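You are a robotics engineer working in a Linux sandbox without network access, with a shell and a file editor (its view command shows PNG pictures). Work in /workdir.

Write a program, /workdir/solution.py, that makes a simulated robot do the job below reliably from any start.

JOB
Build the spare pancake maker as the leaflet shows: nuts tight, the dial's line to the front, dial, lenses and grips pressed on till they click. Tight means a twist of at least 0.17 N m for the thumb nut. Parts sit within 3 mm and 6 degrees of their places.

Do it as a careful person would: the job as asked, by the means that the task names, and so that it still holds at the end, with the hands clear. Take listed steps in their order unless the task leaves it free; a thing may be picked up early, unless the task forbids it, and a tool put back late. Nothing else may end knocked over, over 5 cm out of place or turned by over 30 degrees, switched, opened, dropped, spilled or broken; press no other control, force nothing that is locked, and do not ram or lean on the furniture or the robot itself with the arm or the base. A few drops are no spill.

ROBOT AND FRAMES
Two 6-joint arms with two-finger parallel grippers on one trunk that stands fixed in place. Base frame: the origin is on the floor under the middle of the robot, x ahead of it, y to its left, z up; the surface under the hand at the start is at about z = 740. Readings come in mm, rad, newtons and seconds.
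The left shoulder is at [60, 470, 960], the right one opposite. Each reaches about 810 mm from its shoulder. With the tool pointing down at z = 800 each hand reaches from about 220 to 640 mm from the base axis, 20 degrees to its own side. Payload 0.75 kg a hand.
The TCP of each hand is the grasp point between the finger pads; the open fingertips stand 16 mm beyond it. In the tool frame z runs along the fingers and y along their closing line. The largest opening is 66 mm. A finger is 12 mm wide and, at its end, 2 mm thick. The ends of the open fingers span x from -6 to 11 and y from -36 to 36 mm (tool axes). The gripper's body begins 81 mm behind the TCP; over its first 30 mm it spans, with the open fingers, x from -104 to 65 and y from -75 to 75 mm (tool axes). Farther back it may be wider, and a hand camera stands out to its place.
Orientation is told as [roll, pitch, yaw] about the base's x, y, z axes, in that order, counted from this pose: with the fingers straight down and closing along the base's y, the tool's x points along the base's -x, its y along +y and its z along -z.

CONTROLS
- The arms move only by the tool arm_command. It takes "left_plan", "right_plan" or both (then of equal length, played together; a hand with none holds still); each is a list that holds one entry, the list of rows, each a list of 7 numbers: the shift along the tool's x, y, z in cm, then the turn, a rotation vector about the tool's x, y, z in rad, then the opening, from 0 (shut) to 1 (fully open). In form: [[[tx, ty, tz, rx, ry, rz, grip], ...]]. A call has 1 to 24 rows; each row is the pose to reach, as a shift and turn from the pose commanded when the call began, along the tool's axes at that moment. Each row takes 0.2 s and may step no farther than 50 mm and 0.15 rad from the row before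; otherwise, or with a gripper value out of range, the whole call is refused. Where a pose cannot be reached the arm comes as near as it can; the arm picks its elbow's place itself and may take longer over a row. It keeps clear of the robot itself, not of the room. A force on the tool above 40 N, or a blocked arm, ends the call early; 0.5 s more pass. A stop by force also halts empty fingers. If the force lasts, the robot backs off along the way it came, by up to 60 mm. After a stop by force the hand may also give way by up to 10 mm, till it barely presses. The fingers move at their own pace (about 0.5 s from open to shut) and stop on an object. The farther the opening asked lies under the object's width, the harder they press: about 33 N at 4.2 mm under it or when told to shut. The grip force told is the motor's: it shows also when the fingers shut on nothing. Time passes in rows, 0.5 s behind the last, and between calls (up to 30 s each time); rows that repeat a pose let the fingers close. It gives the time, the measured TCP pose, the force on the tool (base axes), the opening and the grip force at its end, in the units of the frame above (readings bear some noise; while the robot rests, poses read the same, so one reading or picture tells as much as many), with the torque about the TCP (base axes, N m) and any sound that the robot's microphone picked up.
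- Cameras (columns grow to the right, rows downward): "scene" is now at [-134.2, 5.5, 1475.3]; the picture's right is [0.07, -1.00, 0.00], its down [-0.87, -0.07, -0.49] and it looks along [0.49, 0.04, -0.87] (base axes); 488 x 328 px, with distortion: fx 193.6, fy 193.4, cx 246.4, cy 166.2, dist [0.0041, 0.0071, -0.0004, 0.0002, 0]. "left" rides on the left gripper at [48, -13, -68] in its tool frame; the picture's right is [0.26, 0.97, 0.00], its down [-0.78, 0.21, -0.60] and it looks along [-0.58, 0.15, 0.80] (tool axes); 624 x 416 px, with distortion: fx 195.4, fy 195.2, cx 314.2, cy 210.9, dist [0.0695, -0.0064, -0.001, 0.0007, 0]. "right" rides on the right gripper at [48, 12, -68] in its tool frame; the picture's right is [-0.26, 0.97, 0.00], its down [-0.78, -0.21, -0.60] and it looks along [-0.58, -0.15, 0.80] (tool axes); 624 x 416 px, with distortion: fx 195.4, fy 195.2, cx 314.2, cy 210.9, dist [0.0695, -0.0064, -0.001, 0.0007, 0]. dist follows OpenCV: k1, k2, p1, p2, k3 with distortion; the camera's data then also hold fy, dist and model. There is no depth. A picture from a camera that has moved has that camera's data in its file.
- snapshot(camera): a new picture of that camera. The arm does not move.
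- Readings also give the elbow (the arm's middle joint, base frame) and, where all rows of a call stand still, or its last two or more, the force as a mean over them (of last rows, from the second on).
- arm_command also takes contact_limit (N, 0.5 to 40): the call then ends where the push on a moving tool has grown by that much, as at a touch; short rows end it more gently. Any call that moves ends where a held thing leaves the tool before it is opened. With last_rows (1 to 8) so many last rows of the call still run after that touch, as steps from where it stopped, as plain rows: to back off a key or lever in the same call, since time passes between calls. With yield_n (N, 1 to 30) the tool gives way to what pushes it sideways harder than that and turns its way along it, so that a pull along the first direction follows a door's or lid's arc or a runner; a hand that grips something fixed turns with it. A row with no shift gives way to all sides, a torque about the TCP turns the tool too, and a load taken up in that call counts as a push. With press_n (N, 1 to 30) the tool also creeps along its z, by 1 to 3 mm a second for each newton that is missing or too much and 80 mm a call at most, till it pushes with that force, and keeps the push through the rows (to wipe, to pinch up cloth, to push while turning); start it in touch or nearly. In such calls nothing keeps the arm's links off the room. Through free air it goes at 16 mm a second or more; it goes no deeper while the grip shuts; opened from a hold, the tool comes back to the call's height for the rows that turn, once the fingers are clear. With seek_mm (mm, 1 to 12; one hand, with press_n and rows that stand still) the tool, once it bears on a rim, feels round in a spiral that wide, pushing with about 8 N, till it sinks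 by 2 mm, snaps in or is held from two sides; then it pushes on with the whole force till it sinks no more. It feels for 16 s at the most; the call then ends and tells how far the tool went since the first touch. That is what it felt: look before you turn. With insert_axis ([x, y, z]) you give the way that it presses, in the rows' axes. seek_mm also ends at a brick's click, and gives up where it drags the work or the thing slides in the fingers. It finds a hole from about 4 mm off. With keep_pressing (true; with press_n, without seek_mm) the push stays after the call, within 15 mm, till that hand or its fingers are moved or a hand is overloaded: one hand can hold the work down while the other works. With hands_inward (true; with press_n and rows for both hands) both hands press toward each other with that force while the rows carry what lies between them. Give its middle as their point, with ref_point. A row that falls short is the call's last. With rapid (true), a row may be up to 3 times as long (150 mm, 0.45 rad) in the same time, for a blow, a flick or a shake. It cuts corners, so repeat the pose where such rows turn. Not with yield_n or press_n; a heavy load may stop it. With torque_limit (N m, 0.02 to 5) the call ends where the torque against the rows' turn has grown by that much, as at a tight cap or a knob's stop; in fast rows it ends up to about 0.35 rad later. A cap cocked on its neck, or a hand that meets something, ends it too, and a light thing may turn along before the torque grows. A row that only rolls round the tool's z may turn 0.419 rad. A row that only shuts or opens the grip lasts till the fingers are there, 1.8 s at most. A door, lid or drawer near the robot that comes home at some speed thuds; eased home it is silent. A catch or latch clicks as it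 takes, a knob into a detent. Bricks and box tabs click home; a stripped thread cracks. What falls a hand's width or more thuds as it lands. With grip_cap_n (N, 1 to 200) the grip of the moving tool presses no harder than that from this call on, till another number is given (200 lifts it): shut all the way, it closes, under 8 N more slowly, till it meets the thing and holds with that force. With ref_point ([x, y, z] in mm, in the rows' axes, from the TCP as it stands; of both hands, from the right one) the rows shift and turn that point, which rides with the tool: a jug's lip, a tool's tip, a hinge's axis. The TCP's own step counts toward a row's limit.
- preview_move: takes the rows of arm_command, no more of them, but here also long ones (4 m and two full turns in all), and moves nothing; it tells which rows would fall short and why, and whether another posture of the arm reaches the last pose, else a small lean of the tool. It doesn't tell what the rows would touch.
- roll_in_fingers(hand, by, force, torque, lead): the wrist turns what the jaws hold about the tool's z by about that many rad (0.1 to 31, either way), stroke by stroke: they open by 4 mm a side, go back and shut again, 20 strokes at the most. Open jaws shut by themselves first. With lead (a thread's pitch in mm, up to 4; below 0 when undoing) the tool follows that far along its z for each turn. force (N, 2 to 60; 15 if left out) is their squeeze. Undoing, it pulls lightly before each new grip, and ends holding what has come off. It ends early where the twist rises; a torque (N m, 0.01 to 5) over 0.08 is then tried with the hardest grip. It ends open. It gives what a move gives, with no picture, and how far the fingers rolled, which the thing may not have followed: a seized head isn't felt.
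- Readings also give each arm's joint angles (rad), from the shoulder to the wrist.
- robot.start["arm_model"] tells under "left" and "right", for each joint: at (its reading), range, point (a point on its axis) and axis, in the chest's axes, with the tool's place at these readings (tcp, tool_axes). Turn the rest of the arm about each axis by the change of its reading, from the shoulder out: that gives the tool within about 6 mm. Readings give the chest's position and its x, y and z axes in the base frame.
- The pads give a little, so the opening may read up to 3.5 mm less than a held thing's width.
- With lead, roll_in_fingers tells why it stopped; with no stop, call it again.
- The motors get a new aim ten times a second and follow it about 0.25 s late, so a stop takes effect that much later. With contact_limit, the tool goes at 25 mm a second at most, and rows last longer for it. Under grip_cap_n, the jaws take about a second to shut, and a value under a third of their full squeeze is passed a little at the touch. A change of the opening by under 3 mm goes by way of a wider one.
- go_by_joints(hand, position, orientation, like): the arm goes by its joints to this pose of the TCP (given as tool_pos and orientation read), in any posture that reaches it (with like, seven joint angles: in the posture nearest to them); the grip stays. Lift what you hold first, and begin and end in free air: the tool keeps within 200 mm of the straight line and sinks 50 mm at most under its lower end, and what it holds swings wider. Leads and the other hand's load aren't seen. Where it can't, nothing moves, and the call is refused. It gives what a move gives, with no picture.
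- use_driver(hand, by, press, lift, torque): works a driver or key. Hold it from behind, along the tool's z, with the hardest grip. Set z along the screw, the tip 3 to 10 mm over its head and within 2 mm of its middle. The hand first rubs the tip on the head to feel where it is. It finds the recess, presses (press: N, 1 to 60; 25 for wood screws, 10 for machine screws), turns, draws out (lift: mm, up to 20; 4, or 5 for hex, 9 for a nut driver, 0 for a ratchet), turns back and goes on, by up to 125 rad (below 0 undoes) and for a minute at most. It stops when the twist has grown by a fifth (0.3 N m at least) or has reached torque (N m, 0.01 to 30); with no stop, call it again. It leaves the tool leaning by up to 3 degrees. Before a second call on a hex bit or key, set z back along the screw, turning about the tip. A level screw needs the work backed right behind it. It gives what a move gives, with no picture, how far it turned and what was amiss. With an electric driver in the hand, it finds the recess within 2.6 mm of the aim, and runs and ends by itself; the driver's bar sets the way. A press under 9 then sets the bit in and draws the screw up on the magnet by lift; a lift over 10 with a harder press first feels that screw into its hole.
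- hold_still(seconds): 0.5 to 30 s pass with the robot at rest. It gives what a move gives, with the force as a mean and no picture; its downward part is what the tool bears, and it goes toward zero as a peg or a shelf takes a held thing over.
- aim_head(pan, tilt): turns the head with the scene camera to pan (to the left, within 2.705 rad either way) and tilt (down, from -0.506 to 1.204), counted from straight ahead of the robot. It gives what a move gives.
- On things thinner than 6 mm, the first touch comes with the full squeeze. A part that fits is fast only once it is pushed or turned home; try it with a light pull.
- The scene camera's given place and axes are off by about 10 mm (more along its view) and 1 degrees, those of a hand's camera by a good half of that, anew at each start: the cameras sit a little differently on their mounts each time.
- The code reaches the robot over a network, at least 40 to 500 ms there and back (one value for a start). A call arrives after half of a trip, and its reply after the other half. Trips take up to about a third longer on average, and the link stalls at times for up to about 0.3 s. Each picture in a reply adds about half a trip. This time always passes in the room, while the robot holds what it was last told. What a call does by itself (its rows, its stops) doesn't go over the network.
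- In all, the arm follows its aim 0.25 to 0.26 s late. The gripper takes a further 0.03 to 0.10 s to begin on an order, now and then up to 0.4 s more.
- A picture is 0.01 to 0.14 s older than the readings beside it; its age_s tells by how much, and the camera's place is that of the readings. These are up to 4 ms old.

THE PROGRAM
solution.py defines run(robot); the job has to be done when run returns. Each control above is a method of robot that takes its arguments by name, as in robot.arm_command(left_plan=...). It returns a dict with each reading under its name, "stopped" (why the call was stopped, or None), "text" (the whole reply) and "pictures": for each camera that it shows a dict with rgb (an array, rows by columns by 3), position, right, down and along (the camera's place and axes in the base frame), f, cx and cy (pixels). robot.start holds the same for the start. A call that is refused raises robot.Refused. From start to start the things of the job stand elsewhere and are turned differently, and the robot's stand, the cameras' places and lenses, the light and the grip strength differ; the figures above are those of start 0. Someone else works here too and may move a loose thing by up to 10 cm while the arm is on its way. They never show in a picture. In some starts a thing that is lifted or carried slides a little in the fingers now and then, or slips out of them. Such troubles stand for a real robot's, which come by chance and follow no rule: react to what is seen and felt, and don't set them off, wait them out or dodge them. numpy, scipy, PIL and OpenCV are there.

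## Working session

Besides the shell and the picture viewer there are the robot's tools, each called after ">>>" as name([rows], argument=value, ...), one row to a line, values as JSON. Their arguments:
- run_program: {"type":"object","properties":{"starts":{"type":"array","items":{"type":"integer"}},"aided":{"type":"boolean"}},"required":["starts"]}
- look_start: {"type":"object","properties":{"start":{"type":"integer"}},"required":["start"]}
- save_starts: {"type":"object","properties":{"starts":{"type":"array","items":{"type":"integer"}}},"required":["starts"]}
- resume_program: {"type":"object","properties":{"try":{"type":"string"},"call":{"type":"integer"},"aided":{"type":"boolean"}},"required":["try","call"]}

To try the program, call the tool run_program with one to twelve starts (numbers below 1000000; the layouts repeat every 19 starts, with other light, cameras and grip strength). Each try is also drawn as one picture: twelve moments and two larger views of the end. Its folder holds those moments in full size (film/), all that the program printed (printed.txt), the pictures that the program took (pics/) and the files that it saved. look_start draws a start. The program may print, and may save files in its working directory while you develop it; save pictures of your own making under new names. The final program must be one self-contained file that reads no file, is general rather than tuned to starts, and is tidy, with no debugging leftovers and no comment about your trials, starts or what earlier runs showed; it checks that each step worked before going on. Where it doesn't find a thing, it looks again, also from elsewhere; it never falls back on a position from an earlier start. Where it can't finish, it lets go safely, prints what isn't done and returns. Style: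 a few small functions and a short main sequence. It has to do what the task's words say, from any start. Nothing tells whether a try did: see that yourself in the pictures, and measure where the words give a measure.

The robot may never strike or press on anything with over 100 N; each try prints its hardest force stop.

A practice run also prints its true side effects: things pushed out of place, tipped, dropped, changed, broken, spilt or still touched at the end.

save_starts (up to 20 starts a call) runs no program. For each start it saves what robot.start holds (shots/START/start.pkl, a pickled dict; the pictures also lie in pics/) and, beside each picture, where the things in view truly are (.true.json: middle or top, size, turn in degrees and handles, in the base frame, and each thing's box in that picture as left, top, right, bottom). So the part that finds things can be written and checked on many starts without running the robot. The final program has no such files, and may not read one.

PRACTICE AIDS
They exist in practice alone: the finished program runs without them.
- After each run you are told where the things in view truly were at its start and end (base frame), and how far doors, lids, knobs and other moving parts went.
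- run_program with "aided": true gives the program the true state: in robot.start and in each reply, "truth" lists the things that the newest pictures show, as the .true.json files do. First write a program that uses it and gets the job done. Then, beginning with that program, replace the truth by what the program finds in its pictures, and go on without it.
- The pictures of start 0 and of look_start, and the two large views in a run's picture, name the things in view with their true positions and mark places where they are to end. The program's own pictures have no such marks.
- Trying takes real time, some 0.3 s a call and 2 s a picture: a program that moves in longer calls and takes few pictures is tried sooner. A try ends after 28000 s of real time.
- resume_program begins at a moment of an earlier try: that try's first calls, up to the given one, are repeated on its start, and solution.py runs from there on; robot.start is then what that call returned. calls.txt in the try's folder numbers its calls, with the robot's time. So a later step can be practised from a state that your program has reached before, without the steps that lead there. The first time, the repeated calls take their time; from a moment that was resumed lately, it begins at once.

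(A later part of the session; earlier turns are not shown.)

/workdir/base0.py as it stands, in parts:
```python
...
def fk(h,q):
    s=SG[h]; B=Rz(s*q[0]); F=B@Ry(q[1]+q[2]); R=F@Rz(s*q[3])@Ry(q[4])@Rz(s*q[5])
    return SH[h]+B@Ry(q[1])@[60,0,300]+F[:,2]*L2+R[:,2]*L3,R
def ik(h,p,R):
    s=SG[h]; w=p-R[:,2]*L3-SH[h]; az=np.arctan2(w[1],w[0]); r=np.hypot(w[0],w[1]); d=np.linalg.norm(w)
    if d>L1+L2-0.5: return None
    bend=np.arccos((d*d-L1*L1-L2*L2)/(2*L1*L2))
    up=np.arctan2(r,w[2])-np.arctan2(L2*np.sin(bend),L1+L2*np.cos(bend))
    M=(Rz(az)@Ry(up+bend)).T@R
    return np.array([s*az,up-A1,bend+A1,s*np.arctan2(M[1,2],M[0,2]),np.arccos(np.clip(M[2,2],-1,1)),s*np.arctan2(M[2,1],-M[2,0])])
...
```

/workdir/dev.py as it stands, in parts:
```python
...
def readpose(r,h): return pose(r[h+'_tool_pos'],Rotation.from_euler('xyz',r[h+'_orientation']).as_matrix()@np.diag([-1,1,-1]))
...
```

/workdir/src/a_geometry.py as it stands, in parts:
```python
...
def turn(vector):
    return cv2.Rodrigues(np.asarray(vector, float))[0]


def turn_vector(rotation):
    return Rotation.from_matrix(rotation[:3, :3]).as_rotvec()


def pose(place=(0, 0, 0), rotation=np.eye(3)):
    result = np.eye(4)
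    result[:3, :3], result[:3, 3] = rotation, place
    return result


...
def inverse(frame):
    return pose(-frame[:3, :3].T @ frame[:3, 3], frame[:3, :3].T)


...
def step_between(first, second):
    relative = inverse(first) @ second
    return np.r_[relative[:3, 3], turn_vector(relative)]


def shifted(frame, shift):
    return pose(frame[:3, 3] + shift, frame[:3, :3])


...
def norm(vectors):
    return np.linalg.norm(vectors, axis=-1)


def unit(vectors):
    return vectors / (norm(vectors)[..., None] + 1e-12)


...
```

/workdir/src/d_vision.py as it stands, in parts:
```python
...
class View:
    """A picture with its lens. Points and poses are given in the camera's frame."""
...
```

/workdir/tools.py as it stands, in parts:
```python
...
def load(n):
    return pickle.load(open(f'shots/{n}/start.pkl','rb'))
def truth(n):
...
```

>>> run_program(starts=[0,19], aided=true)

```text
start 0: the program ran to its end; ended at 40 s after 27 calls; force stops 0; side effects: none; picture: runs/008_start0/film.png
truly, at the start (base frame, mm): pancake maker housing middle [508.0, -20.0, 769.0], turned -80.0 degrees; thermostat middle [377.0, 190.0, 760.0], turned -145.0 degrees; heat fuse middle [557.0, 317.0, 748.0], turned -18.0 degrees; control cover middle [313.0, 360.0, 758.0], turned 109.0 degrees; heat shield middle [543.0, 201.0, 752.0], turned -102.0 degrees; insulator middle [464.0, -252.0, 753.0], turned 27.0 degrees; insulator middle [383.0, -213.0, 753.0], turned 105.0 degrees; insulator middle [309.0, -55.0, 753.0], turned 167.0 degrees; heating element middle [467.0, 440.0, 764.0], turned -107.0 degrees; hot plate middle [634.0, -365.0, 755.0], turned 96.0 degrees; heat dial middle [318.0, 266.0, 748.0], turned -73.0 degrees; red lens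 middle [422.0, 257.0, 748.0], turned -8.0 degrees; green lens middle [303.0, 167.0, 748.0], turned -110.0 degrees; thumb nut middle [322.0, 124.0, 747.0], turned 114.0 degrees; handle grip middle [404.0, -276.0, 757.0], turned -100.0 degrees; thumb nut middle [438.0, -196.0, 747.0], turned -64.0 degrees
truly, at the end (base frame, mm): pancake maker housing middle [498.0, -80.0, 769.0], turned -72.0 degrees; thermostat middle [377.0, 190.0, 760.0], turned -145.0 degrees; heat fuse middle [557.0, 317.0, 748.0], turned -18.0 degrees; control cover middle [313.0, 360.0, 758.0], turned 109.0 degrees; heat shield middle [543.0, 201.0, 752.0], turned -102.0 degrees; insulator middle [464.0, -252.0, 753.0], turned 27.0 degrees; insulator middle [383.0, -213.0, 753.0], turned 105.0 degrees; insulator middle [309.0, -55.0, 753.0], turned 167.0 degrees; heating element middle [467.0, 440.0, 764.0], turned -107.0 degrees; hot plate middle [639.0, -363.0, 755.0], turned 93.0 degrees; heat dial middle [318.0, 266.0, 748.0], turned -73.0 degrees; red lens middle [422.0, 257.0, 748.0], turned -8.0 degrees; green lens middle [303.0, 167.0, 748.0], turned -110.0 degrees; thumb nut middle [322.0, 124.0, 747.0], turned 114.0 degrees; handle grip middle [404.0, -276.0, 757.0], turned -100.0 degrees; thumb nut middle [438.0, -196.0, 747.0], turned -64.0 degrees
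above 4.6 [473.6, -83.4, 850.2] [-0.005, -0.002, -0.812] F [-8.8, -9.4, 0.1] [-0.03, 0.1, 0.04] 46.0 0.0 None
    pancake maker housing [508.0, -20.0, 769.0] -80.0 0
down 6.6 [476.8, -80.1, 785.5] [0.009, -0.002, -0.813] F [-1.3, -2.1, 0.8] [0.02, 0.01, 0.04] 46.0 0.1 None
    pancake maker housing [508.0, -20.0, 769.0] -80.0 0
shut 8.5 [475.2, -81.6, 784.0] [-0.004, -0.002, -0.825] F [-4.9, -4.3, 5.8] [-0.07, 0.2, -0.31] 5.0 32.3 None
    pancake maker housing [509.0, -18.0, 769.0] -80.0 0
dragged 10.9 [464.2, -126.2, 783.8] [0.019, 0.003, -0.78] F [5.1, 11.6, 3.4] [-0.34, 0.15, -0.03] 3.8 32.6 None
    pancake maker housing [489.0, -58.0, 769.0] -70.0 0
lifted 12.6 [466.8, -150.9, 790.1] [-0.04, 0.0, -0.81] F [9.9, 7.6, -10.2] [-0.27, 0.18, -0.03] 3.6 33.2 None
    pancake maker housing [493.0, -84.0, 773.0] -72.0 2
lowered 14.2 [471.5, -147.5, 783.7] [-0.007, -0.002, -0.811] F [-0.9, -1.9, 6.4] [-0.29, 0.39, 0.04] 3.6 33.0 None
above peg 23.7 [645.3, -474.0, 827.9] [0.012, 0.007, 0.101] F [-14.6, 1.1, -0.5] [-0.05, -0.04, -0.04] 46.0 0.0 None
    hot plate [634.0, -365.0, 755.0] 96.0 0
down 25.8 [647.8, -474.1, 768.0] [0.01, -0.002, 0.101] F [-1.6, 0.1, 2.5] [-0.06, 0.07, -0.06] 46.0 0.1 None
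    hot plate [634.0, -365.0, 755.0] 96.0 0
shut 27.8 [647.2, -475.3, 767.2] [0.011, 0.004, 0.1] F [-2.1, -0.9, 2.4] [-0.03, 0.05, 0.04] 11.3 33.5 None
    hot plate [634.0, -363.0, 755.0] 96.0 0
lifted 30.5 [637.3, -475.9, 798.5] [0.014, 0.058, 0.101] F [2.6, 0.3, -8.7] [-0.37, -0.09, 0.0] 12.4 33.0 None
    hot plate [631.0, -364.0, 772.0] 92.0 7
held 34.2 [638.1, -475.8, 800.5] [0.014, 0.054, 0.101] F [4.0, -0.3, -7.6] [-0.4, -0.08, -0.01] 12.4 32.9 None
    hot plate [633.0, -365.0, 772.0] 92.0 8
lowered 36.5 [646.8, -475.7, 768.7] [0.011, 0.003, 0.099] F [1.0, 0.0, 3.6] [0.02, 0.23, 0.02] 11.3 32.8 None
wall 1798031262.7487257 1798031324.0814648

start 19: the program ran to its end; ended at 40 s after 27 calls; force stops 0; side effects: none; picture: runs/008_start19/film.png
truly, at the start (base frame, mm): pancake maker housing middle [508.0, -20.0, 769.0], turned -80.0 degrees; thermostat middle [377.0, 189.0, 760.0], turned -145.0 degrees; heat fuse middle [557.0, 316.0, 748.0], turned -18.0 degrees; control cover middle [313.0, 360.0, 758.0], turned 109.0 degrees; heat shield middle [543.0, 201.0, 752.0], turned -102.0 degrees; insulator middle [463.0, -252.0, 753.0], turned 27.0 degrees; insulator middle [383.0, -213.0, 753.0], turned 105.0 degrees; insulator middle [309.0, -55.0, 753.0], turned 167.0 degrees; heating element middle [468.0, 440.0, 764.0], turned -107.0 degrees; hot plate middle [634.0, -366.0, 755.0], turned 96.0 degrees; heat dial middle [318.0, 266.0, 748.0], turned -73.0 degrees; red lens middle [422.0, 257.0, 748.0], turned -8.0 degrees; green lens middle [303.0, 167.0, 748.0], turned -110.0 degrees; thumb nut middle [322.0, 124.0, 747.0], turned 114.0 degrees; handle grip middle [404.0, -276.0, 757.0], turned -100.0 degrees; thumb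 nut middle [438.0, -196.0, 747.0], turned -64.0 degrees
truly, at the end (base frame, mm): pancake maker housing middle [501.0, -84.0, 769.0], turned -71.0 degrees; thermostat middle [377.0, 189.0, 760.0], turned -145.0 degrees; heat fuse middle [557.0, 316.0, 748.0], turned -18.0 degrees; control cover middle [313.0, 360.0, 758.0], turned 109.0 degrees; heat shield middle [543.0, 201.0, 752.0], turned -102.0 degrees; insulator middle [463.0, -252.0, 753.0], turned 27.0 degrees; insulator middle [383.0, -213.0, 753.0], turned 105.0 degrees; insulator middle [309.0, -55.0, 753.0], turned 167.0 degrees; heating element middle [468.0, 440.0, 764.0], turned -107.0 degrees; hot plate middle [639.0, -362.0, 755.0], turned 92.0 degrees; heat dial middle [318.0, 266.0, 748.0], turned -73.0 degrees; red lens middle [422.0, 257.0, 748.0], turned -8.0 degrees; green lens middle [303.0, 167.0, 748.0], turned -110.0 degrees; thumb nut middle [322.0, 124.0, 747.0], turned 114.0 degrees; handle grip middle [404.0, -276.0, 757.0], turned -100.0 degrees; thumb nut middle [438.0, -196.0, 747.0], turned -64.0 degrees
above 4.4 [469.6, -75.9, 849.1] [-0.005, 0.004, -0.799] F [-9.7, -8.6, -0.5] [-0.06, 0.02, 0.05] 46.1 0.0 None
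    pancake maker housing [508.0, -20.0, 769.0] -80.0 0
down 6.5 [472.7, -73.2, 786.0] [0.012, 0.003, -0.803] F [1.7, 1.4, 2.4] [-0.07, 0.04, 0.07] 46.1 0.0 None
    pancake maker housing [508.0, -20.0, 769.0] -80.0 0
shut 8.4 [470.8, -75.6, 783.2] [-0.006, 0.005, -0.815] F [-4.4, -4.3, 5.5] [-0.25, 0.03, -0.28] 5.0 33.3 None
    pancake maker housing [509.0, -18.0, 769.0] -80.0 0
dragged 10.9 [463.6, -126.6, 782.7] [0.019, 0.012, -0.784] F [6.7, 12.7, 2.3] [-0.34, 0.21, -0.04] 3.8 32.7 None
    pancake maker housing [493.0, -63.0, 769.0] -70.0 0
lifted 12.6 [464.4, -148.8, 789.5] [-0.042, 0.009, -0.806] F [8.2, 6.1, -10.1] [-0.21, 0.13, 0.02] 3.6 33.0 None
    pancake maker housing [495.0, -87.0, 773.0] -71.0 2
lowered 14.3 [469.6, -146.3, 783.1] [-0.007, 0.007, -0.808] F [0.6, 2.2, 5.7] [-0.31, 0.39, -0.01] 3.6 33.3 None
above peg 24.1 [643.5, -471.1, 827.1] [0.017, 0.009, 0.105] F [-14.5, -0.2, 0.1] [-0.04, 0.03, -0.06] 46.5 0.0 None
    hot plate [634.0, -366.0, 755.0] 96.0 0
down 26.3 [647.9, -471.0, 767.7] [0.016, -0.002, 0.108] F [-0.3, 0.0, 2.2] [-0.03, 0.09, -0.06] 46.5 0.0 None
    hot plate [634.0, -366.0, 755.0] 96.0 0
shut 28.2 [648.2, -473.6, 767.4] [0.017, -0.003, 0.107] F [1.5, 0.7, 4.5] [-0.11, 0.12, -0.09] 11.3 32.7 None
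    hot plate [633.0, -362.0, 755.0] 96.0 0
lifted 30.9 [637.6, -475.0, 796.9] [0.018, 0.058, 0.11] F [0.9, -0.3, -7.8] [-0.42, -0.12, 0.08] 12.3 33.3 None
    hot plate [631.0, -364.0, 771.0] 91.0 7
held 34.6 [638.4, -474.9, 799.1] [0.017, 0.054, 0.11] F [-2.0, -0.2, -8.4] [-0.4, -0.13, 0.05] 12.5 32.9 None
    hot plate [633.0, -364.0, 772.0] 91.0 7
lowered 36.9 [645.9, -474.7, 768.7] [0.012, 0.002, 0.108] F [0.7, -0.6, 6.0] [-0.02, 0.25, 0.04] 11.3 33.0 None
wall 1798031262.8982341 1798031324.4622862
```

```bash
cd /workdir; ls -la --time-style=full-iso runs/00[89]*/ 
```

```text
runs/008_start0/:
total 944
drwxr-xr-x  4 agent agent   4096 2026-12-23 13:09:02.399418547 +0000 .
drwxr-xr-x 10 agent agent   4096 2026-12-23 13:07:42.123415161 +0000 ..
-rw-r--r--  1 agent agent    548 1970-01-01 00:00:00.000000000 +0000 calls.txt
drwxr-xr-x  2 agent agent   4096 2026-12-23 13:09:02.391418547 +0000 film
-rw-r--r--  1 agent agent 933632 1970-01-01 00:00:00.000000000 +0000 film.png
drwxr-xr-x  2 agent agent   4096 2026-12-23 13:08:37.365424797 +0000 pics
-rw-r--r--  1 agent agent   1874 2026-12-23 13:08:44.079417774 +0000 printed.txt
-rw-r--r--  1 agent agent   5873 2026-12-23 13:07:41.818937697 +0000 solution.py

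runs/008_start19/:
total 908
drwxr-xr-x  4 agent agent   4096 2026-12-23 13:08:58.767418394 +0000 .
drwxr-xr-x 10 agent agent   4096 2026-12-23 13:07:42.123415161 +0000 ..
-rw-r--r--  1 agent agent    548 1970-01-01 00:00:00.000000000 +0000 calls.txt
drwxr-xr-x  2 agent agent   4096 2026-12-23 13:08:58.755418393 +0000 film
-rw-r--r--  1 agent agent 894589 1970-01-01 00:00:00.000000000 +0000 film.png
drwxr-xr-x  2 agent agent   4096 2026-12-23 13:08:36.037825297 +0000 pics
-rw-r--r--  1 agent agent   1879 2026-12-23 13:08:44.460179171 +0000 printed.txt
-rw-r--r--  1 agent agent   5873 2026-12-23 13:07:42.128457078 +0000 solution.py
```

```bash
cd /workdir
export OMP_NUM_THREADS=1; cat > t7.py <<'EOF'
from dev import *
import base0
FR=pickle.load(open('runs/007_start0/fr.pkl','rb'))
def jac(h,q):
    T=pose(*base0.fk(h,q)); J=[]
    for k in range(6):
        T2=pose(*base0.fk(h,q+np.eye(6)[k]*1e-5)); J.append(np.r_[(T2[:3,3]-T[:3,3])/1000,turn_vector(T2[:3,:3]@T[:3,:3].T)]/1e-5)
    return np.array(J).T
E=[];TA=[];Q=[];TT=[]
for e in FR:
    r=e['read']; qc=base0.ik('left',*e['cmd']); T=readpose(r,'left'); q=base0.ik('left',T[:3,3],T[:3,:3])
    tau=jac('left',q).T@np.r_[r['left_ft_force'],r['left_wrist_torque']]
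    E.append(qc-q);TA.append(tau);Q.append(q);TT.append(r['t'])
E=np.array(E);TA=np.array(TA);Q=np.array(Q)
for k in range(6):
    p=np.polyfit(E[:,k],TA[:,k],1); print(k,p,np.std(TA[:,k]-np.polyval(p,E[:,k])))
for i in list(range(32,64))+list(range(90,102)): print(TT[i],(E[i]*1000).round(1),((Q[i]-Q[i-1])*1000).round(1))
print(FR[0]['read']['text'])
EOF
python t7.py
```

```text
0 [-44.71   0.07] 0.2508777430061868
1 [1.55 0.2 ] 0.7253655101318776
2 [-208.71   -0.83] 0.8727408038294194
3 [0.45 0.03] 0.13739195401191653
4 [165.72  -0.28] 1.0132761031727286
5 [-14.48  -0.04] 0.0323983764594497
194.0 [ -3.8   8.8 -10.5  -3.1   3.7  -4. ] [ 0.2  2.7 -4.  -0.   1.3  0.2]
194.8 [-5.8  8.7 -9.5 -3.1  2.9 -6. ] [-1.  -0.  -0.7  0.   0.7 -1. ]
195.5 [-5.8  8.3 -8.5 -4.1  2.3 -8.7] [-2.9  0.2 -0.7  1.   0.5 -0.2]
196.3 [-6.1  6.5 -5.7 -3.1  0.3 -7.2] [-2.7  1.6 -2.5 -1.   1.9 -4.5]
197.1 [-5.5  6.4 -5.2 -3.1 -0.1 -6.7] [-3.5 -0.1 -0.2  0.   0.3 -3.5]
197.8 [-5.8  6.7 -5.7 -3.1  0.1 -7. ] [-2.7 -0.4  0.7  0.  -0.3 -2.7]
198.6 [-4.4  6.7 -6.1 -3.   4.5 -6.6] [-4.4 -0.2  0.7 -0.1 -4.5 -3.4]
199.4 [-3.9  6.6 -4.9 -3.1  2.3 -6. ] [-3.5  0.  -1.1  0.   2.1 -3.5]
200.2 [-0.9  6.4 -4.6 -3.1  3.2 -3.1] [-0.   0.3 -0.5 -0.  -0.8 -0. ]
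200.9 [ 2.1  6.4 -4.9 -3.1  3.5 -0.1] [ 0.   0.1  0.2  0.  -0.3 -0. ]
201.7 [ 4.9  6.8 -5.6 -3.1  3.8  1.8] [ 0.1 -0.2  0.4 -0.  -0.2  1.1]
202.4 [ 7.1  5.9 -4.4 -3.1  1.5  3.9] [ 0.8  1.1 -1.5  0.   2.4  0.8]
203.2 [ 5.5  6.7 -6.4 -3.1  2.8  2.4] [ 4.5 -0.6  1.7 -0.  -1.2  4.5]
204.0 [ 7.8  7.1 -7.2 -3.1  3.1  4.6] [ 0.7 -0.2  0.4 -0.  -0.2  0.7]
204.7 [ 6.6  6.4 -6.6 -3.   3.3  3.4] [ 4.2  0.9 -0.9 -0.  -0.   4.2]
205.5 [ 6.7  7.6 -8.  -4.   4.5  1.8] [ 2.9 -1.   1.   1.  -1.1  4.6]
206.3 [ 6.   7.2 -6.9 -4.   3.9  1.1] [ 3.7  0.7 -1.5 -0.   0.8  3.7]
207.0 [ 7.4  7.9 -9.1 -4.1  3.4  2.5] [ 1.6 -0.4  1.8  0.1  0.6  1.6]
207.8 [ 7.2  7.4 -7.3 -4.1  2.1  2.3] [ 3.2  0.7 -2.3 -0.   1.5  3.2]
208.6 [ 7.6  7.9 -8.5 -4.1  2.8  2.7] [ 2.6 -0.2  0.7 -0.  -0.5  2.5]
209.3 [ 7.8  8.6 -9.3 -4.1  2.9  4.8] [ 2.8 -0.4  0.3 -0.   0.1  0.8]
210.3 [ 5.8  7.  -7.2 -4.1  2.5  2.9] [ 4.9  1.9 -2.6 -0.   0.7  4.9]
211.1 [  4.7   9.3 -10.5  -4.    5.5   1.7] [ 4.1 -2.   2.7 -0.1 -2.8  4.2]
211.8 [ 5.7  8.1 -9.9 -4.   4.   2.8] [ 2.   1.5 -1.3  0.1  1.7  1.9]
212.6 [  2.7   9.2 -11.8  -3.9   6.8  -0.3] [ 0.  -1.4  2.5 -0.1 -3.   0.1]
213.5 [ -0.4   8.6 -10.7  -3.9   6.3  -3.4] [ 0.1  0.3 -0.5 -0.   0.2  0.1]
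214.3 [ -3.4   8.2 -10.2  -3.9   6.1  -6.3] [0. 0. 0. 0. 0. 0.]
215.1 [-5.5  7.3 -8.6 -4.   4.4 -7.4] [-0.9  0.6 -1.1  0.1  1.5 -1.9]
215.8 [-4.7  7.  -6.9 -4.   3.1 -6.6] [-3.8  0.1 -1.2  0.   1.1 -3.8]
216.6 [-5.3  6.7 -6.4 -4.   2.9 -7.2] [-2.4  0.  -0.   0.   0.  -2.4]
217.3 [-5.5  5.5 -4.  -4.   1.7 -7.4] [-2.7  0.9 -1.9  0.   1.  -2.7]
218.2 [-6.1  5.7 -4.4 -4.   1.8 -8. ] [-2.4 -0.5  0.8  0.  -0.3 -2.4]
238.9 [-1.5  4.  -1.4 -3.9  4.6 -4.4] [-0.4 -0.2  1.   1.2  2.1 -0.7]
239.7 [-1.7  2.5 -4.3 -3.   5.  -4.8] [ 0.1 -0.1  0.5 -0.9  3.6  0.4]
240.5 [-2.1  1.6 -8.  -3.2  4.5 -5.2] [ 0.5 -0.7  1.2  0.2  4.5  0.4]
241.2 [ -2.2   1.5 -12.6  -3.2   8.3  -5.3] [ 0.  -1.4  2.1  0.   0.3  0. ]
242.0 [ -1.2  -0.6 -12.8  -3.4   6.5  -4.2] [-1.   0.6 -2.4  0.1  5.8 -1. ]
242.8 [ -1.3  -2.5 -11.3  -3.5   3.9  -4.4] [ 0.1  0.4 -4.1  0.1  6.7  0.1]
245.3 [ -1.1  -1.8 -10.1  -3.4   3.   -4.2] [-0.1 -0.7 -1.2 -0.   0.9 -0.1]
247.9 [-0.9 -1.3 -9.1 -3.3  3.6 -4. ] [-0.3 -0.4 -1.  -0.1 -0.6 -0.3]
250.5 [-1.  -2.8 -5.5 -3.3  1.4 -4.1] [ 0.1  1.5 -3.6 -0.   2.1  0.1]
253.0 [-0.8 -1.8 -6.2 -3.3  3.1 -3.9] [-0.1 -1.   0.7 -0.1 -1.7 -0.1]
255.6 [-0.5 -1.9 -4.7 -3.3  1.7 -3.7] [-0.3  0.1 -1.5 -0.   1.4 -0.3]
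258.1 [-0.4 -1.7 -4.3 -3.2  2.1 -3.5] [-0.1 -0.2 -0.4 -0.  -0.4 -0.1]
t: 169.5
left_tool_pos: [398.8, 98.3, 893.2]
left_orientation: [-0.002, 0.01, -0.805]
left_ft_force: [3.2, -4.0, -1.3]
left_wrist_torque: [-0.03, -0.1, -0.02]
left_opening: 65.9
left_grip_force: 0.2
left_joint angles: [0.831, 0.592, 0.0, 1.258, 0.003, 1.302, 0.024]
left_elbow: [206.2, 310.1, 1175.8]
right_tool_pos: [348.9, -399.6, 999.1]
right_orientation: [0.01, -0.004, 0.002]
right_ft_force: [0.3, -0.2, 0.4]
right_wrist_torque: [0.01, 0.0, 0.0]
right_opening: 65.9
right_grip_force: 0.1
right_joint angles: [0.234, -0.183, 0.0, 1.977, 0.009, 1.342, 0.229]
right_elbow: [64.0, -469.2, 1266.1]
left joints allow a turn about the tool's z of: [2.967, -2.967]
chest position: [-0.0, 0.2, 960.0]
chest axes: [[1.0, 0.0, 0.0], [0.0, 1.0, 0.0], [0.0, 0.0, 1.0]]
head pan, tilt: [0.075, 1.063]
```

```bash
cd /workdir; export OMP_NUM_THREADS=1; cat > t7.py <<'EOF'
from dev import *
import base0
FR=pickle.load(open('runs/007_start0/fr.pkl','rb'))
D=[]
for i,e in enumerate(FR):
    r=e['read']; qc=base0.ik('left',*e['cmd']); T=readpose(r,'left'); q=np.delete(r['left_joint angles'],2)
    F=pose(*base0.fk('left',q)); d=np.r_[T[:3,3]-F[:3,3],1000*turn_vector(T[:3,:3]@F[:3,:3].T)]; D.append(d)
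    if 28<i<52 or i>90: print(r['t'],(q*1000).round(),((qc-q)*1000).round(1),d.round(1), r['right_tool_pos'], r['right_joint angles'][:4])
print(np.mean(D,0),np.std(D,0))
L=pickle.load(open('runs/007_start0/log.pkl','rb'))
for nm in 'ab':
    M=np.array([np.r_[(m:=inverse(readpose(e['read'],'left') if nm=='a' else pose(*base0.fk('left',np.delete(e['read']['left_joint angles'],2))))@View(e['pic']).told)[:3,3],1000*(turn_vector(m))] for e in L]); print(M.mean(0),M.std(0))
print({k:v for k,v in L[3]['pic'].items() if k!='rgb'})
EOF
python t7.py
```

```text
191.7 [ 829.  553. 1295.    3. 1292.   26.] [ -1.1  10.2 -10.8  -3.    2.2   1.9] [-0.3  0.4 -0.1 -0.4 -0.3  3.2] [348.9, -399.6, 999.1] [0.234, -0.183, 0.0, 1.977]
192.4 [ 829.  559. 1286.    3. 1295.   26.] [ -1.2   9.5 -11.   -3.    3.1   1.8] [-0.2  0.4  0.3 -0.4 -0.3  3.2] [348.9, -399.6, 999.1] [0.234, -0.183, 0.0, 1.977]
193.2 [ 829.  564. 1279.    3. 1297.   26.] [ -1.4   9.9 -13.4  -3.    5.    1.6] [ 0.1  0.5  0.5 -0.4 -0.3  3.2] [348.9, -399.6, 999.1] [0.234, -0.183, 0.0, 1.977]
194.0 [ 829.  567. 1274.    3. 1300.   26.] [-4.4  6.7 -8.  -3.   1.9 -1.4] [ 0.1  0.3  0.3 -1.1 -1.   3.2] [348.9, -399.6, 999.1] [0.234, -0.183, 0.0, 1.977]
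194.8 [ 827.  567. 1272.    3. 1300.   26.] [-5.3  6.5 -5.6 -3.   1.7 -4.3] [-0.7  0.4 -0.   0.3  0.4  1.2] [348.9, -399.6, 999.1] [0.234, -0.183, 0.0, 1.977]
195.5 [ 826.  567. 1272.    3. 1302.   26.] [-7.3  6.3 -5.3 -3.  -0.4 -7.3] [ 0.2  0.5  0.1 -1.8 -0.3  3.2] [348.9, -399.6, 999.1] [0.234, -0.183, 0.0, 1.977]
196.3 [ 820.  567. 1272.    3. 1302.   23.] [-4.3  6.1 -5.  -3.  -0.5 -7.3] [-0.7 -0.6 -0.  -0.4 -0.3 -1.8] [348.9, -399.6, 999.1] [0.234, -0.183, 0.0, 1.977]
197.1 [ 819.  567. 1272.    3. 1302.   19.] [-6.3  6.  -4.7 -3.  -0.7 -6.3] [ 0.3  0.3  0.1 -0.4 -0.3  1.2] [348.9, -399.6, 999.1] [0.234, -0.183, 0.0, 1.977]
197.8 [ 815.  567. 1271.    3. 1302.   16.] [-5.3  5.8 -3.5 -3.  -0.8 -6.3] [-0.5  0.1 -0.2  0.3  0.4  0.2] [348.9, -399.6, 999.1] [0.234, -0.183, 0.0, 1.977]
198.6 [ 812.  567. 1271.    3. 1299.   12.] [-5.3  5.7 -3.3 -3.   2.2 -5.3] [ 0.1  0.5 -0.3 -0.4 -0.3  2.2] [348.9, -399.6, 999.1] [0.234, -0.183, 0.0, 1.977]
199.4 [ 808.  567. 1271.    3. 1300.    9.] [-4.2  5.6 -3.1 -3.   1.1 -5.2] [-0.   0.3 -0.  -0.4 -0.3  1.2] [348.9, -399.6, 999.1] [0.234, -0.183, 0.0, 1.977]
200.2 [ 808.  567. 1271.    3. 1299.    9.] [-1.3  5.7 -3.3 -3.   2.2 -2.3] [ 0.1  0.2 -0.  -0.4 -0.3  1.2] [348.9, -399.6, 999.1] [0.234, -0.183, 0.0, 1.977]
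200.9 [ 808.  567. 1271.    3. 1299.    9.] [ 1.7  5.8 -3.5 -3.   2.2  0.7] [ 0.1  0.2 -0.1 -0.4 -0.3  1.2] [348.9, -399.6, 999.1] [0.234, -0.183, 0.0, 1.977]
201.7 [ 808.  567. 1271.    3. 1299.    9.] [ 4.7  6.  -3.7 -3.   2.3  3.7] [-0.   0.2 -0.1 -0.4 -0.3  2.2] [348.9, -399.6, 999.1] [0.234, -0.183, 0.0, 1.977]
202.4 [ 808.  567. 1271.    3. 1299.   10.] [ 7.7  6.1 -4.  -3.   2.5  5.7] [-0.4  0.  -0.2  1.1  1.1  1.2] [348.9, -399.6, 999.1] [0.234, -0.183, 0.0, 1.977]
203.2 [ 813.  569. 1271.    3. 1299.   16.] [ 5.7  4.3 -4.3 -3.   2.6  2.7] [-0.3  0.3  0.6 -0.4 -0.3  0.2] [348.9, -399.6, 999.1] [0.234, -0.183, 0.0, 1.977]
204.0 [ 813.  569. 1271.    3. 1299.   16.] [ 8.7  4.5 -4.6 -3.   2.7  5.7] [-0.6  0.1  0.6 -0.4 -0.3  0.2] [348.9, -399.6, 999.1] [0.234, -0.183, 0.0, 1.977]
204.7 [ 819.  569. 1271.    3. 1299.   21.] [ 5.6  4.7 -5.  -3.   2.9  3.6] [ 0.2  0.5  0.4 -0.4 -0.3  1.2] [348.9, -399.6, 999.1] [0.234, -0.183, 0.0, 1.977]
205.5 [ 822.  569. 1271.    3. 1299.   24.] [ 5.6  4.9 -5.4 -3.   3.   3.6] [ 0.1  0.4  0.6 -1.8 -0.3  3.2] [348.9, -399.6, 999.1] [0.234, -0.183, 0.0, 1.977]
206.3 [ 826.  569. 1271.    3. 1299.   28.] [ 4.6  5.1 -5.8 -3.   3.2  2.6] [ 0.3  0.4  0.7 -1.8 -0.3  3.2] [348.9, -399.6, 999.1] [0.234, -0.183, 0.0, 1.977]
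207.0 [ 826.  569. 1271.    3. 1300.   30.] [ 7.6  5.4 -6.2 -3.   2.4  3.6] [-0.5  0.2  0.4 -1.1  0.4  1.2] [348.9, -399.6, 999.1] [0.234, -0.183, 0.0, 1.977]
207.8 [ 829.  569. 1271.    3. 1300.   33.] [ 7.6  5.7 -6.7 -3.   2.6  3.6] [-0.4 -0.1  0.7 -1.1  0.4  1.2] [348.9, -399.6, 999.1] [0.234, -0.183, 0.0, 1.977]
208.6 [ 833.  569. 1271.    3. 1300.   35.] [ 6.5  6.  -7.2 -3.   2.8  4.5] [ 0.1  0.4  0.6 -1.1  0.4  3.2] [348.9, -399.6, 999.1] [0.234, -0.183, 0.0, 1.977]
239.7 [ 829.  579. 1279.    3. 1281.   31.] [-1.4  1.  -3.2 -3.   4.8 -3.4] [-0.2  0.   0.4 -0.4 -0.3  1.1] [348.9, -399.6, 999.1] [0.234, -0.183, 0.0, 1.977]
240.5 [ 829.  579. 1279.    3. 1286.   31.] [-1.4 -0.5 -5.7 -3.   3.8 -3.4] [-0.6  0.   0.4 -0.5 -0.2  1.2] [348.9, -399.6, 999.1] [0.234, -0.183, 0.0, 1.977]
241.2 [ 829.  578. 1279.    3. 1290.   31.] [-1.4 -1.1 -8.2 -3.   3.9 -3.4] [-0.5 -0.1  0.  -2.  -1.5  1.2] [348.9, -399.6, 999.1] [0.234, -0.183, 0.0, 1.977]
242.0 [ 829.  578. 1278.    3. 1293.   31.] [-1.4 -2.6 -9.8 -3.   5.  -3.4] [-0.3  0.3  0.1 -0.6 -0.1  1.2] [348.9, -399.6, 999.1] [0.234, -0.183, 0.0, 1.977]
242.8 [ 829.  578. 1274.    3. 1300.   31.] [-1.4 -4.1 -8.4 -3.   2.  -3.4] [-0.3  0.2 -0.  -0.7 -0.   1.2] [348.9, -399.6, 999.1] [0.234, -0.183, 0.0, 1.977]
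245.3 [ 829.  578. 1272.    3. 1300.   31.] [-1.4 -4.1 -6.4 -3.   2.  -3.4] [-0.5  0.6  0.1  0.1  0.6  1.2] [348.9, -399.6, 999.1] [0.234, -0.183, 0.0, 1.977]
247.9 [ 829.  578. 1271.    3. 1300.   31.] [-1.4 -4.1 -5.4 -3.   2.  -3.4] [-0.3  0.6  0.3 -0.6 -0.1  1.2] [348.9, -399.6, 999.1] [0.234, -0.183, 0.0, 1.977]
250.5 [ 827.  578. 1271.    3. 1300.   31.] [ 0.6 -4.1 -5.4 -3.   2.  -3.4] [-0.7 -0.5  0.6 -0.6 -0.1 -0.8] [348.9, -399.6, 999.1] [0.234, -0.183, 0.0, 1.977]
253.0 [ 827.  578. 1269.    3. 1300.   31.] [ 0.6 -4.1 -3.4 -3.   2.  -3.4] [-0.9 -0.2  0.3 -0.6 -0.1 -0.8] [348.9, -399.6, 999.1] [0.234, -0.183, 0.0, 1.977]
255.6 [ 827.  578. 1269.    3. 1300.   31.] [ 0.6 -4.1 -3.4 -3.   2.  -3.4] [-0.7 -0.2  0.7 -0.6 -0.1 -0.8] [348.9, -399.6, 999.1] [0.234, -0.183, 0.0, 1.977]
258.1 [ 827.  578. 1267.    3. 1300.   31.] [ 0.6 -4.1 -1.4 -3.   2.  -3.4] [-0.9  0.1  0.3  0.2  0.5 -0.8] [348.9, -399.6, 999.1] [0.234, -0.183, 0.0, 1.977]
[-0.28  0.16  0.15 -0.97  0.03  1.16] [0.28 0.25 0.33 0.99 0.76 1.29]
[  47.77  -12.71  -68.79 -543.67 -418.87 1266.38] [0.66 0.91 0.38 1.04 1.19 0.62]
[  47.83  -12.8   -68.99 -544.22 -419.45 1265.42] [0.85 1.15 0.54 1.21 1.11 0.92]
{'position': array([539.6, 276.7, 845.2]), 'right': array([-0.91,  0.41,  0.01]), 'down': array([0.34, 0.74, 0.58]), 'along': array([ 0.23,  0.54, -0.81]), 'f': 195.4, 'cx': 314.2, 'cy': 210.9, 'fy': 195.2, 'dist': array([ 0.07, -0.01, -0.  ,  0.  ,  0.  ]), 'model': 'radial', 'age_s': 0.079}
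```

```bash
cd /workdir; export OMP_NUM_THREADS=1; cat > src/e_arm.py <<'EOF'

# ---------------------------------------------------------------- the arm: kinematics and motion

SHOULDERS = {"left": np.array([60.0, 470.0, 960.0]), "right": np.array([60.0, -470.0, 960.0])}
UPPER_ARM, FOREARM, WRIST_TO_TOOL = np.array([60.0, 0.0, 300.0]), 300.0, 199.7
LOWEST = np.array([-2.9, -1.7, 0.42, -2.0, 0.35, -2.95])
HIGHEST = np.array([2.9, 1.15, 2.9, 2.0, 2.1, 2.95])
FRICTION = np.array([6.0, 12.0, 9.0, 3.0, 4.0, 5.0]) / 1000
DOWN = np.diag([-1.0, 1.0, -1.0])
FULL_OPENING = 66.0


def about_y(angle):
    return turn((0, angle, 0))


def about_z(angle):
    return turn((0, 0, angle))


def tool_pose(side, joints):
    upper = about_z(joints[0]) @ about_y(joints[1])
    fore = upper @ about_y(joints[2])
    tool = fore @ about_z(joints[3]) @ about_y(joints[4]) @ about_z(joints[5])
    return pose(SHOULDERS[side] + upper @ UPPER_ARM + fore[:, 2] * FOREARM + tool[:, 2] * WRIST_TO_TOOL, tool)


def joint_angles(side, tool):
    """The elbow-up posture for a tool pose. Beyond the reach the elbow comes out straight."""
    wrist = tool[:3, 3] - tool[:3, 2] * WRIST_TO_TOOL - SHOULDERS[side]
    upper, crank = norm(UPPER_ARM), math.atan2(UPPER_ARM[0], UPPER_ARM[2])
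    bend = math.acos(np.clip((wrist @ wrist - upper ** 2 - FOREARM ** 2) / (2 * upper * FOREARM), -1, 1))
    swing = math.atan2(wrist[1], wrist[0])
    lift = math.atan2(norm(wrist[:2]), wrist[2]) - math.atan2(FOREARM * math.sin(bend), upper + FOREARM * math.cos(bend))
    hand = (about_z(swing) @ about_y(lift + bend)).T @ tool[:3, :3]
    return np.array([swing, lift - crank, bend + crank, math.atan2(hand[1, 2], hand[0, 2]),
                     math.acos(np.clip(hand[2, 2], -1, 1)), math.atan2(hand[2, 1], -hand[2, 0])])


def reachable(side, tool):
    joints = joint_angles(side, tool)
    return bool(np.all((joints > LOWEST) & (joints < HIGHEST)))


def hand_pose(side, place, yaw, lean=0.0):
    """Fingers down, turned by yaw, their tips leaning away from the shoulder."""
    outward = unit(np.r_[np.asarray(place, float)[:2] - SHOULDERS[side][:2], 0])
    return pose(place, turn(lean * np.cross(outward, UP)) @ about_z(yaw) @ DOWN)


class Arm:
    def __init__(self, robot, side):
        self.robot, self.side, self.grip = robot, side, 1.0
        self.note(robot.start)
        self.aim = self.read

    def note(self, reply):
        self.reply = reply
        spin = Rotation.from_euler("xyz", reply[self.side + "_orientation"]).as_matrix()
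        self.read = pose(reply[self.side + "_tool_pos"], spin @ DOWN)
        self.joints = joint_angles(self.side, self.read)
        self.opening = reply[self.side + "_opening"]
        self.force = np.array(reply[self.side + "_ft_force"])

    def play(self, postures, **options):
        """Commands one row per posture. Returns why the arm stopped, if it did."""
        for first in range(0, len(postures), 24):
            aims = [tool_pose(self.side, joints) for joints in postures[first:first + 24]]
            rows = [[*(step_between(self.aim, aim) / (10, 10, 10, 1, 1, 1)).tolist(), self.grip] for aim in aims]
            self.note(self.robot.arm_command(**{self.side + "_plan": [rows]}, **options))
            self.aim = aims[-1]
            if self.reply["stopped"] or "out of reach" in self.reply["text"]:
                self.aim = self.read
                return self.reply["stopped"] or "out of reach"
        return None

    def path(self, goal, start=None, pace=1.0):
        """Postures evenly spaced from the commanded one to the goal."""
        start = joint_angles(self.side, self.aim) if start is None else start
        fine = [tool_pose(self.side, joints) for joints in np.linspace(start, goal, 13)]
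        steps = np.array([step_between(a, b) for a, b in zip(fine, fine[1:])])
        count = int(12 * max(norm(steps[:, :3]).max() / 46, norm(steps[:, 3:]).max() / 0.142) / pace) + 1
        return list(np.linspace(start, goal, count + 1)[1:])
EOF
cat > build.sh <<'EOF'
#!/bin/bash
# usage: build.sh [extra dev file]
cd /workdir; cat src/[a-y]_*.py "$@" > solution.py; python -m py_compile solution.py
EOF
chmod +x build.sh; mkdir -p x; cat > x/data.py <<'EOF'

import pickle, time
def run(robot):
    t0=time.time(); LOG=[]; SV=[]
    rng=np.random.default_rng(int(abs(robot.start['pictures']['scene']['position'][0])*100))
    arms={s:Arm(robot,s) for s in('left','right')}
    def go(a,T): return a.play(a.path(joint_angles(a.side,T)))
    def snap(a,tag):
        r=robot.snapshot(camera=a.side)
        LOG.append(dict(tag=tag,h=a.side,read={k:v for k,v in a.reply.items() if k not in('pictures','truth')},pic=r['pictures'][a.side],truth=r['truth'],aim=a.aim.copy()))
    def park(a): go(a,hand_pose(a.side,(200,470*(1 if a.side=='left' else -1)*1.25,1000),0.7*(1 if a.side=='left' else -1)))
    def settle(a,T,K,B):
        goal=joint_angles(a.side,T); rec=[]
        a.play(a.path(goal+FRICTION*B*np.tanh((goal-a.joints)/0.003)))
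        for k in range(5):
            rec.append((a.reply['t'],joint_angles(a.side,a.aim),a.joints.copy(),a.read.copy()))
            a.play([goal+np.clip(K*(goal-a.joints),-FRICTION*B,FRICTION*B)]*2)
        rec.append((a.reply['t'],joint_angles(a.side,a.aim),a.joints.copy(),a.read.copy()))
        SV.append(dict(h=a.side,T=T,K=K,B=B,rec=rec))
    for a in arms.values(): park(a)
    r=robot.snapshot(camera='scene'); LOG.append(dict(tag='scene',h='scene',pic=r['pictures']['scene'],truth=r['truth']))
    for side,a in arms.items():
        s=1 if side=='left' else -1
        go(a,hand_pose(side,(330,s*330,960),0))
        for g in (0,0.3,0.6,1.0):
            a.grip=g; a.play([joint_angles(side,a.aim)]*4); snap(a,'finger')
        P=[(330,80,960,0,0),(450,130,900,-1.7,0),(520,380,900,-2.4,0),(600,250,900,-2.9,0.3),(330,200,880,1.2,0),(450,0,900,-0.5,0.2)]
        while len(P)<15:
            p=(rng.uniform(280,620),rng.uniform(-50,450),rng.uniform(830,900),rng.uniform(-3.1,2),rng.choice([0,0,0.15,0.3]))
            if reachable(side,hand_pose(side,(p[0],s*p[1],p[2]),s*p[3],p[4])): P.append(p)
        for k,p in enumerate(P):
            T=hand_pose(side,(p[0],s*p[1],p[2]),s*p[3],p[4])
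            if not reachable(side,T): print('skip',p); continue
            if k>=11:
                go(a,shifted(T,rng.normal(0,6,3))); settle(a,T,*[(5,1.0),(3,1.0),(8,0.8),(5,1.3)][k-11])
            else: a.play(a.path(joint_angles(side,T))+[joint_angles(side,T)]*2)
            snap(a,'view')
        park(a)
    pickle.dump(LOG,open('log.pkl','wb')); pickle.dump(SV,open('sv.pkl','wb')); print('wall',time.time()-t0)
EOF
./build.sh x/data.py; python -c "
from dev import *
for n in range(19):
    s=load(n); print(n,s['chest position'],s['left_tool_pos'],s['right_tool_pos'],s['head pan, tilt'],{t['foot_top_z'][0] for t in truth(n)})
T=hand_pose('left',(400,100,900),-1,0.2); print(T); q=joint_angles('left',T); print(q,tool_pose('left',q))
"
```

```text
0 [-0.0, 0.2, 960.0] [343.6, 80.7, 1017.7] [390.9, -233.8, 1003.2] [0.075, 1.063] {760.0, 740.0}
1 [-0.1, 0.1, 960.1] [277.8, 80.7, 1045.9] [324.2, -139.4, 1051.1] [0.117, 0.939] {760.0, 740.0}
2 [0.1, 0.0, 960.2] [279.5, 76.0, 1057.5] [269.5, -105.8, 1067.3] [0.07, 0.908] {760.0, 740.0}
3 [-0.1, -0.1, 959.9] [365.0, 202.6, 1044.0] [335.4, -108.3, 1005.8] [0.22, 1.023] {760.0, 740.0}
4 [0.1, 0.1, 960.1] [279.0, 77.8, 1076.7] [431.0, -271.2, 978.7] [-0.065, 1.054] {760.0, 740.0}
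5 [0.1, -0.1, 960.0] [326.8, 135.2, 1008.9] [315.9, -157.9, 1036.4] [0.105, 1.026] {760.0, 740.0}
6 [-0.1, 0.1, 959.9] [325.6, 138.3, 1005.4] [326.5, -134.2, 992.4] [-0.119, 0.88] {760.0, 740.0}
7 [-0.0, 0.2, 960.1] [370.7, 192.4, 1001.9] [329.8, -124.9, 986.5] [-0.016, 0.916] {760.0, 740.0}
8 [-0.1, -0.1, 960.0] [326.3, 136.3, 1001.8] [372.6, -187.2, 996.6] [0.204, 0.859] {760.0, 740.0}
9 [-0.1, 0.1, 960.1] [306.1, 178.6, 1074.9] [276.9, -79.4, 1050.9] [-0.154, 1.011] {760.0, 740.0}
10 [0.2, -0.0, 960.0] [317.2, 156.6, 1053.5] [330.7, -123.5, 1041.5] [-0.003, 0.785] {760.0, 740.0}
11 [0.1, -0.1, 960.1] [280.6, 72.0, 1049.7] [410.0, -263.8, 997.6] [0.206, 0.859] {760.0, 740.0}
12 [0.1, -0.1, 960.1] [366.5, 200.8, 1016.2] [339.2, -94.0, 975.0] [0.009, 0.894] {760.0, 740.0}
13 [0.1, 0.1, 960.1] [329.8, 127.0, 1004.2] [374.7, -183.9, 979.9] [0.141, 1.025] {760.0, 740.0}
14 [0.1, 0.0, 960.1] [335.5, 110.1, 992.3] [332.3, -119.2, 978.9] [0.065, 0.726] {760.0, 740.0}
15 [0.0, -0.1, 960.1] [365.7, 202.6, 1024.7] [340.9, -89.4, 1029.6] [0.056, 1.014] {760.0, 740.0}
16 [-0.0, -0.0, 960.0] [322.9, 145.9, 1047.0] [331.7, -120.0, 1004.1] [0.12, 0.869] {760.0, 740.0}
17 [-0.0, -0.1, 960.0] [329.2, 129.2, 1018.4] [330.0, -123.4, 990.8] [-0.119, 1.018] {760.0, 740.0}
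18 [0.1, -0.1, 959.8] [385.5, 157.0, 954.2] [303.7, -181.5, 1084.4] [-0.14, 0.817] {760.0, 740.0}
[[ -0.53   0.84   0.13 400.  ]
 [  0.83   0.54  -0.15 100.  ]
 [ -0.2    0.03  -0.98 900.  ]
 [  0.     0.     0.     1.  ]]
[-0.83  0.45  1.5  -0.    1.    0.17] [[ -0.53   0.84   0.13 400.  ]
 [  0.83   0.54  -0.15 100.  ]
 [ -0.2    0.03  -0.98 900.  ]
 [  0.     0.     0.     1.  ]]
```

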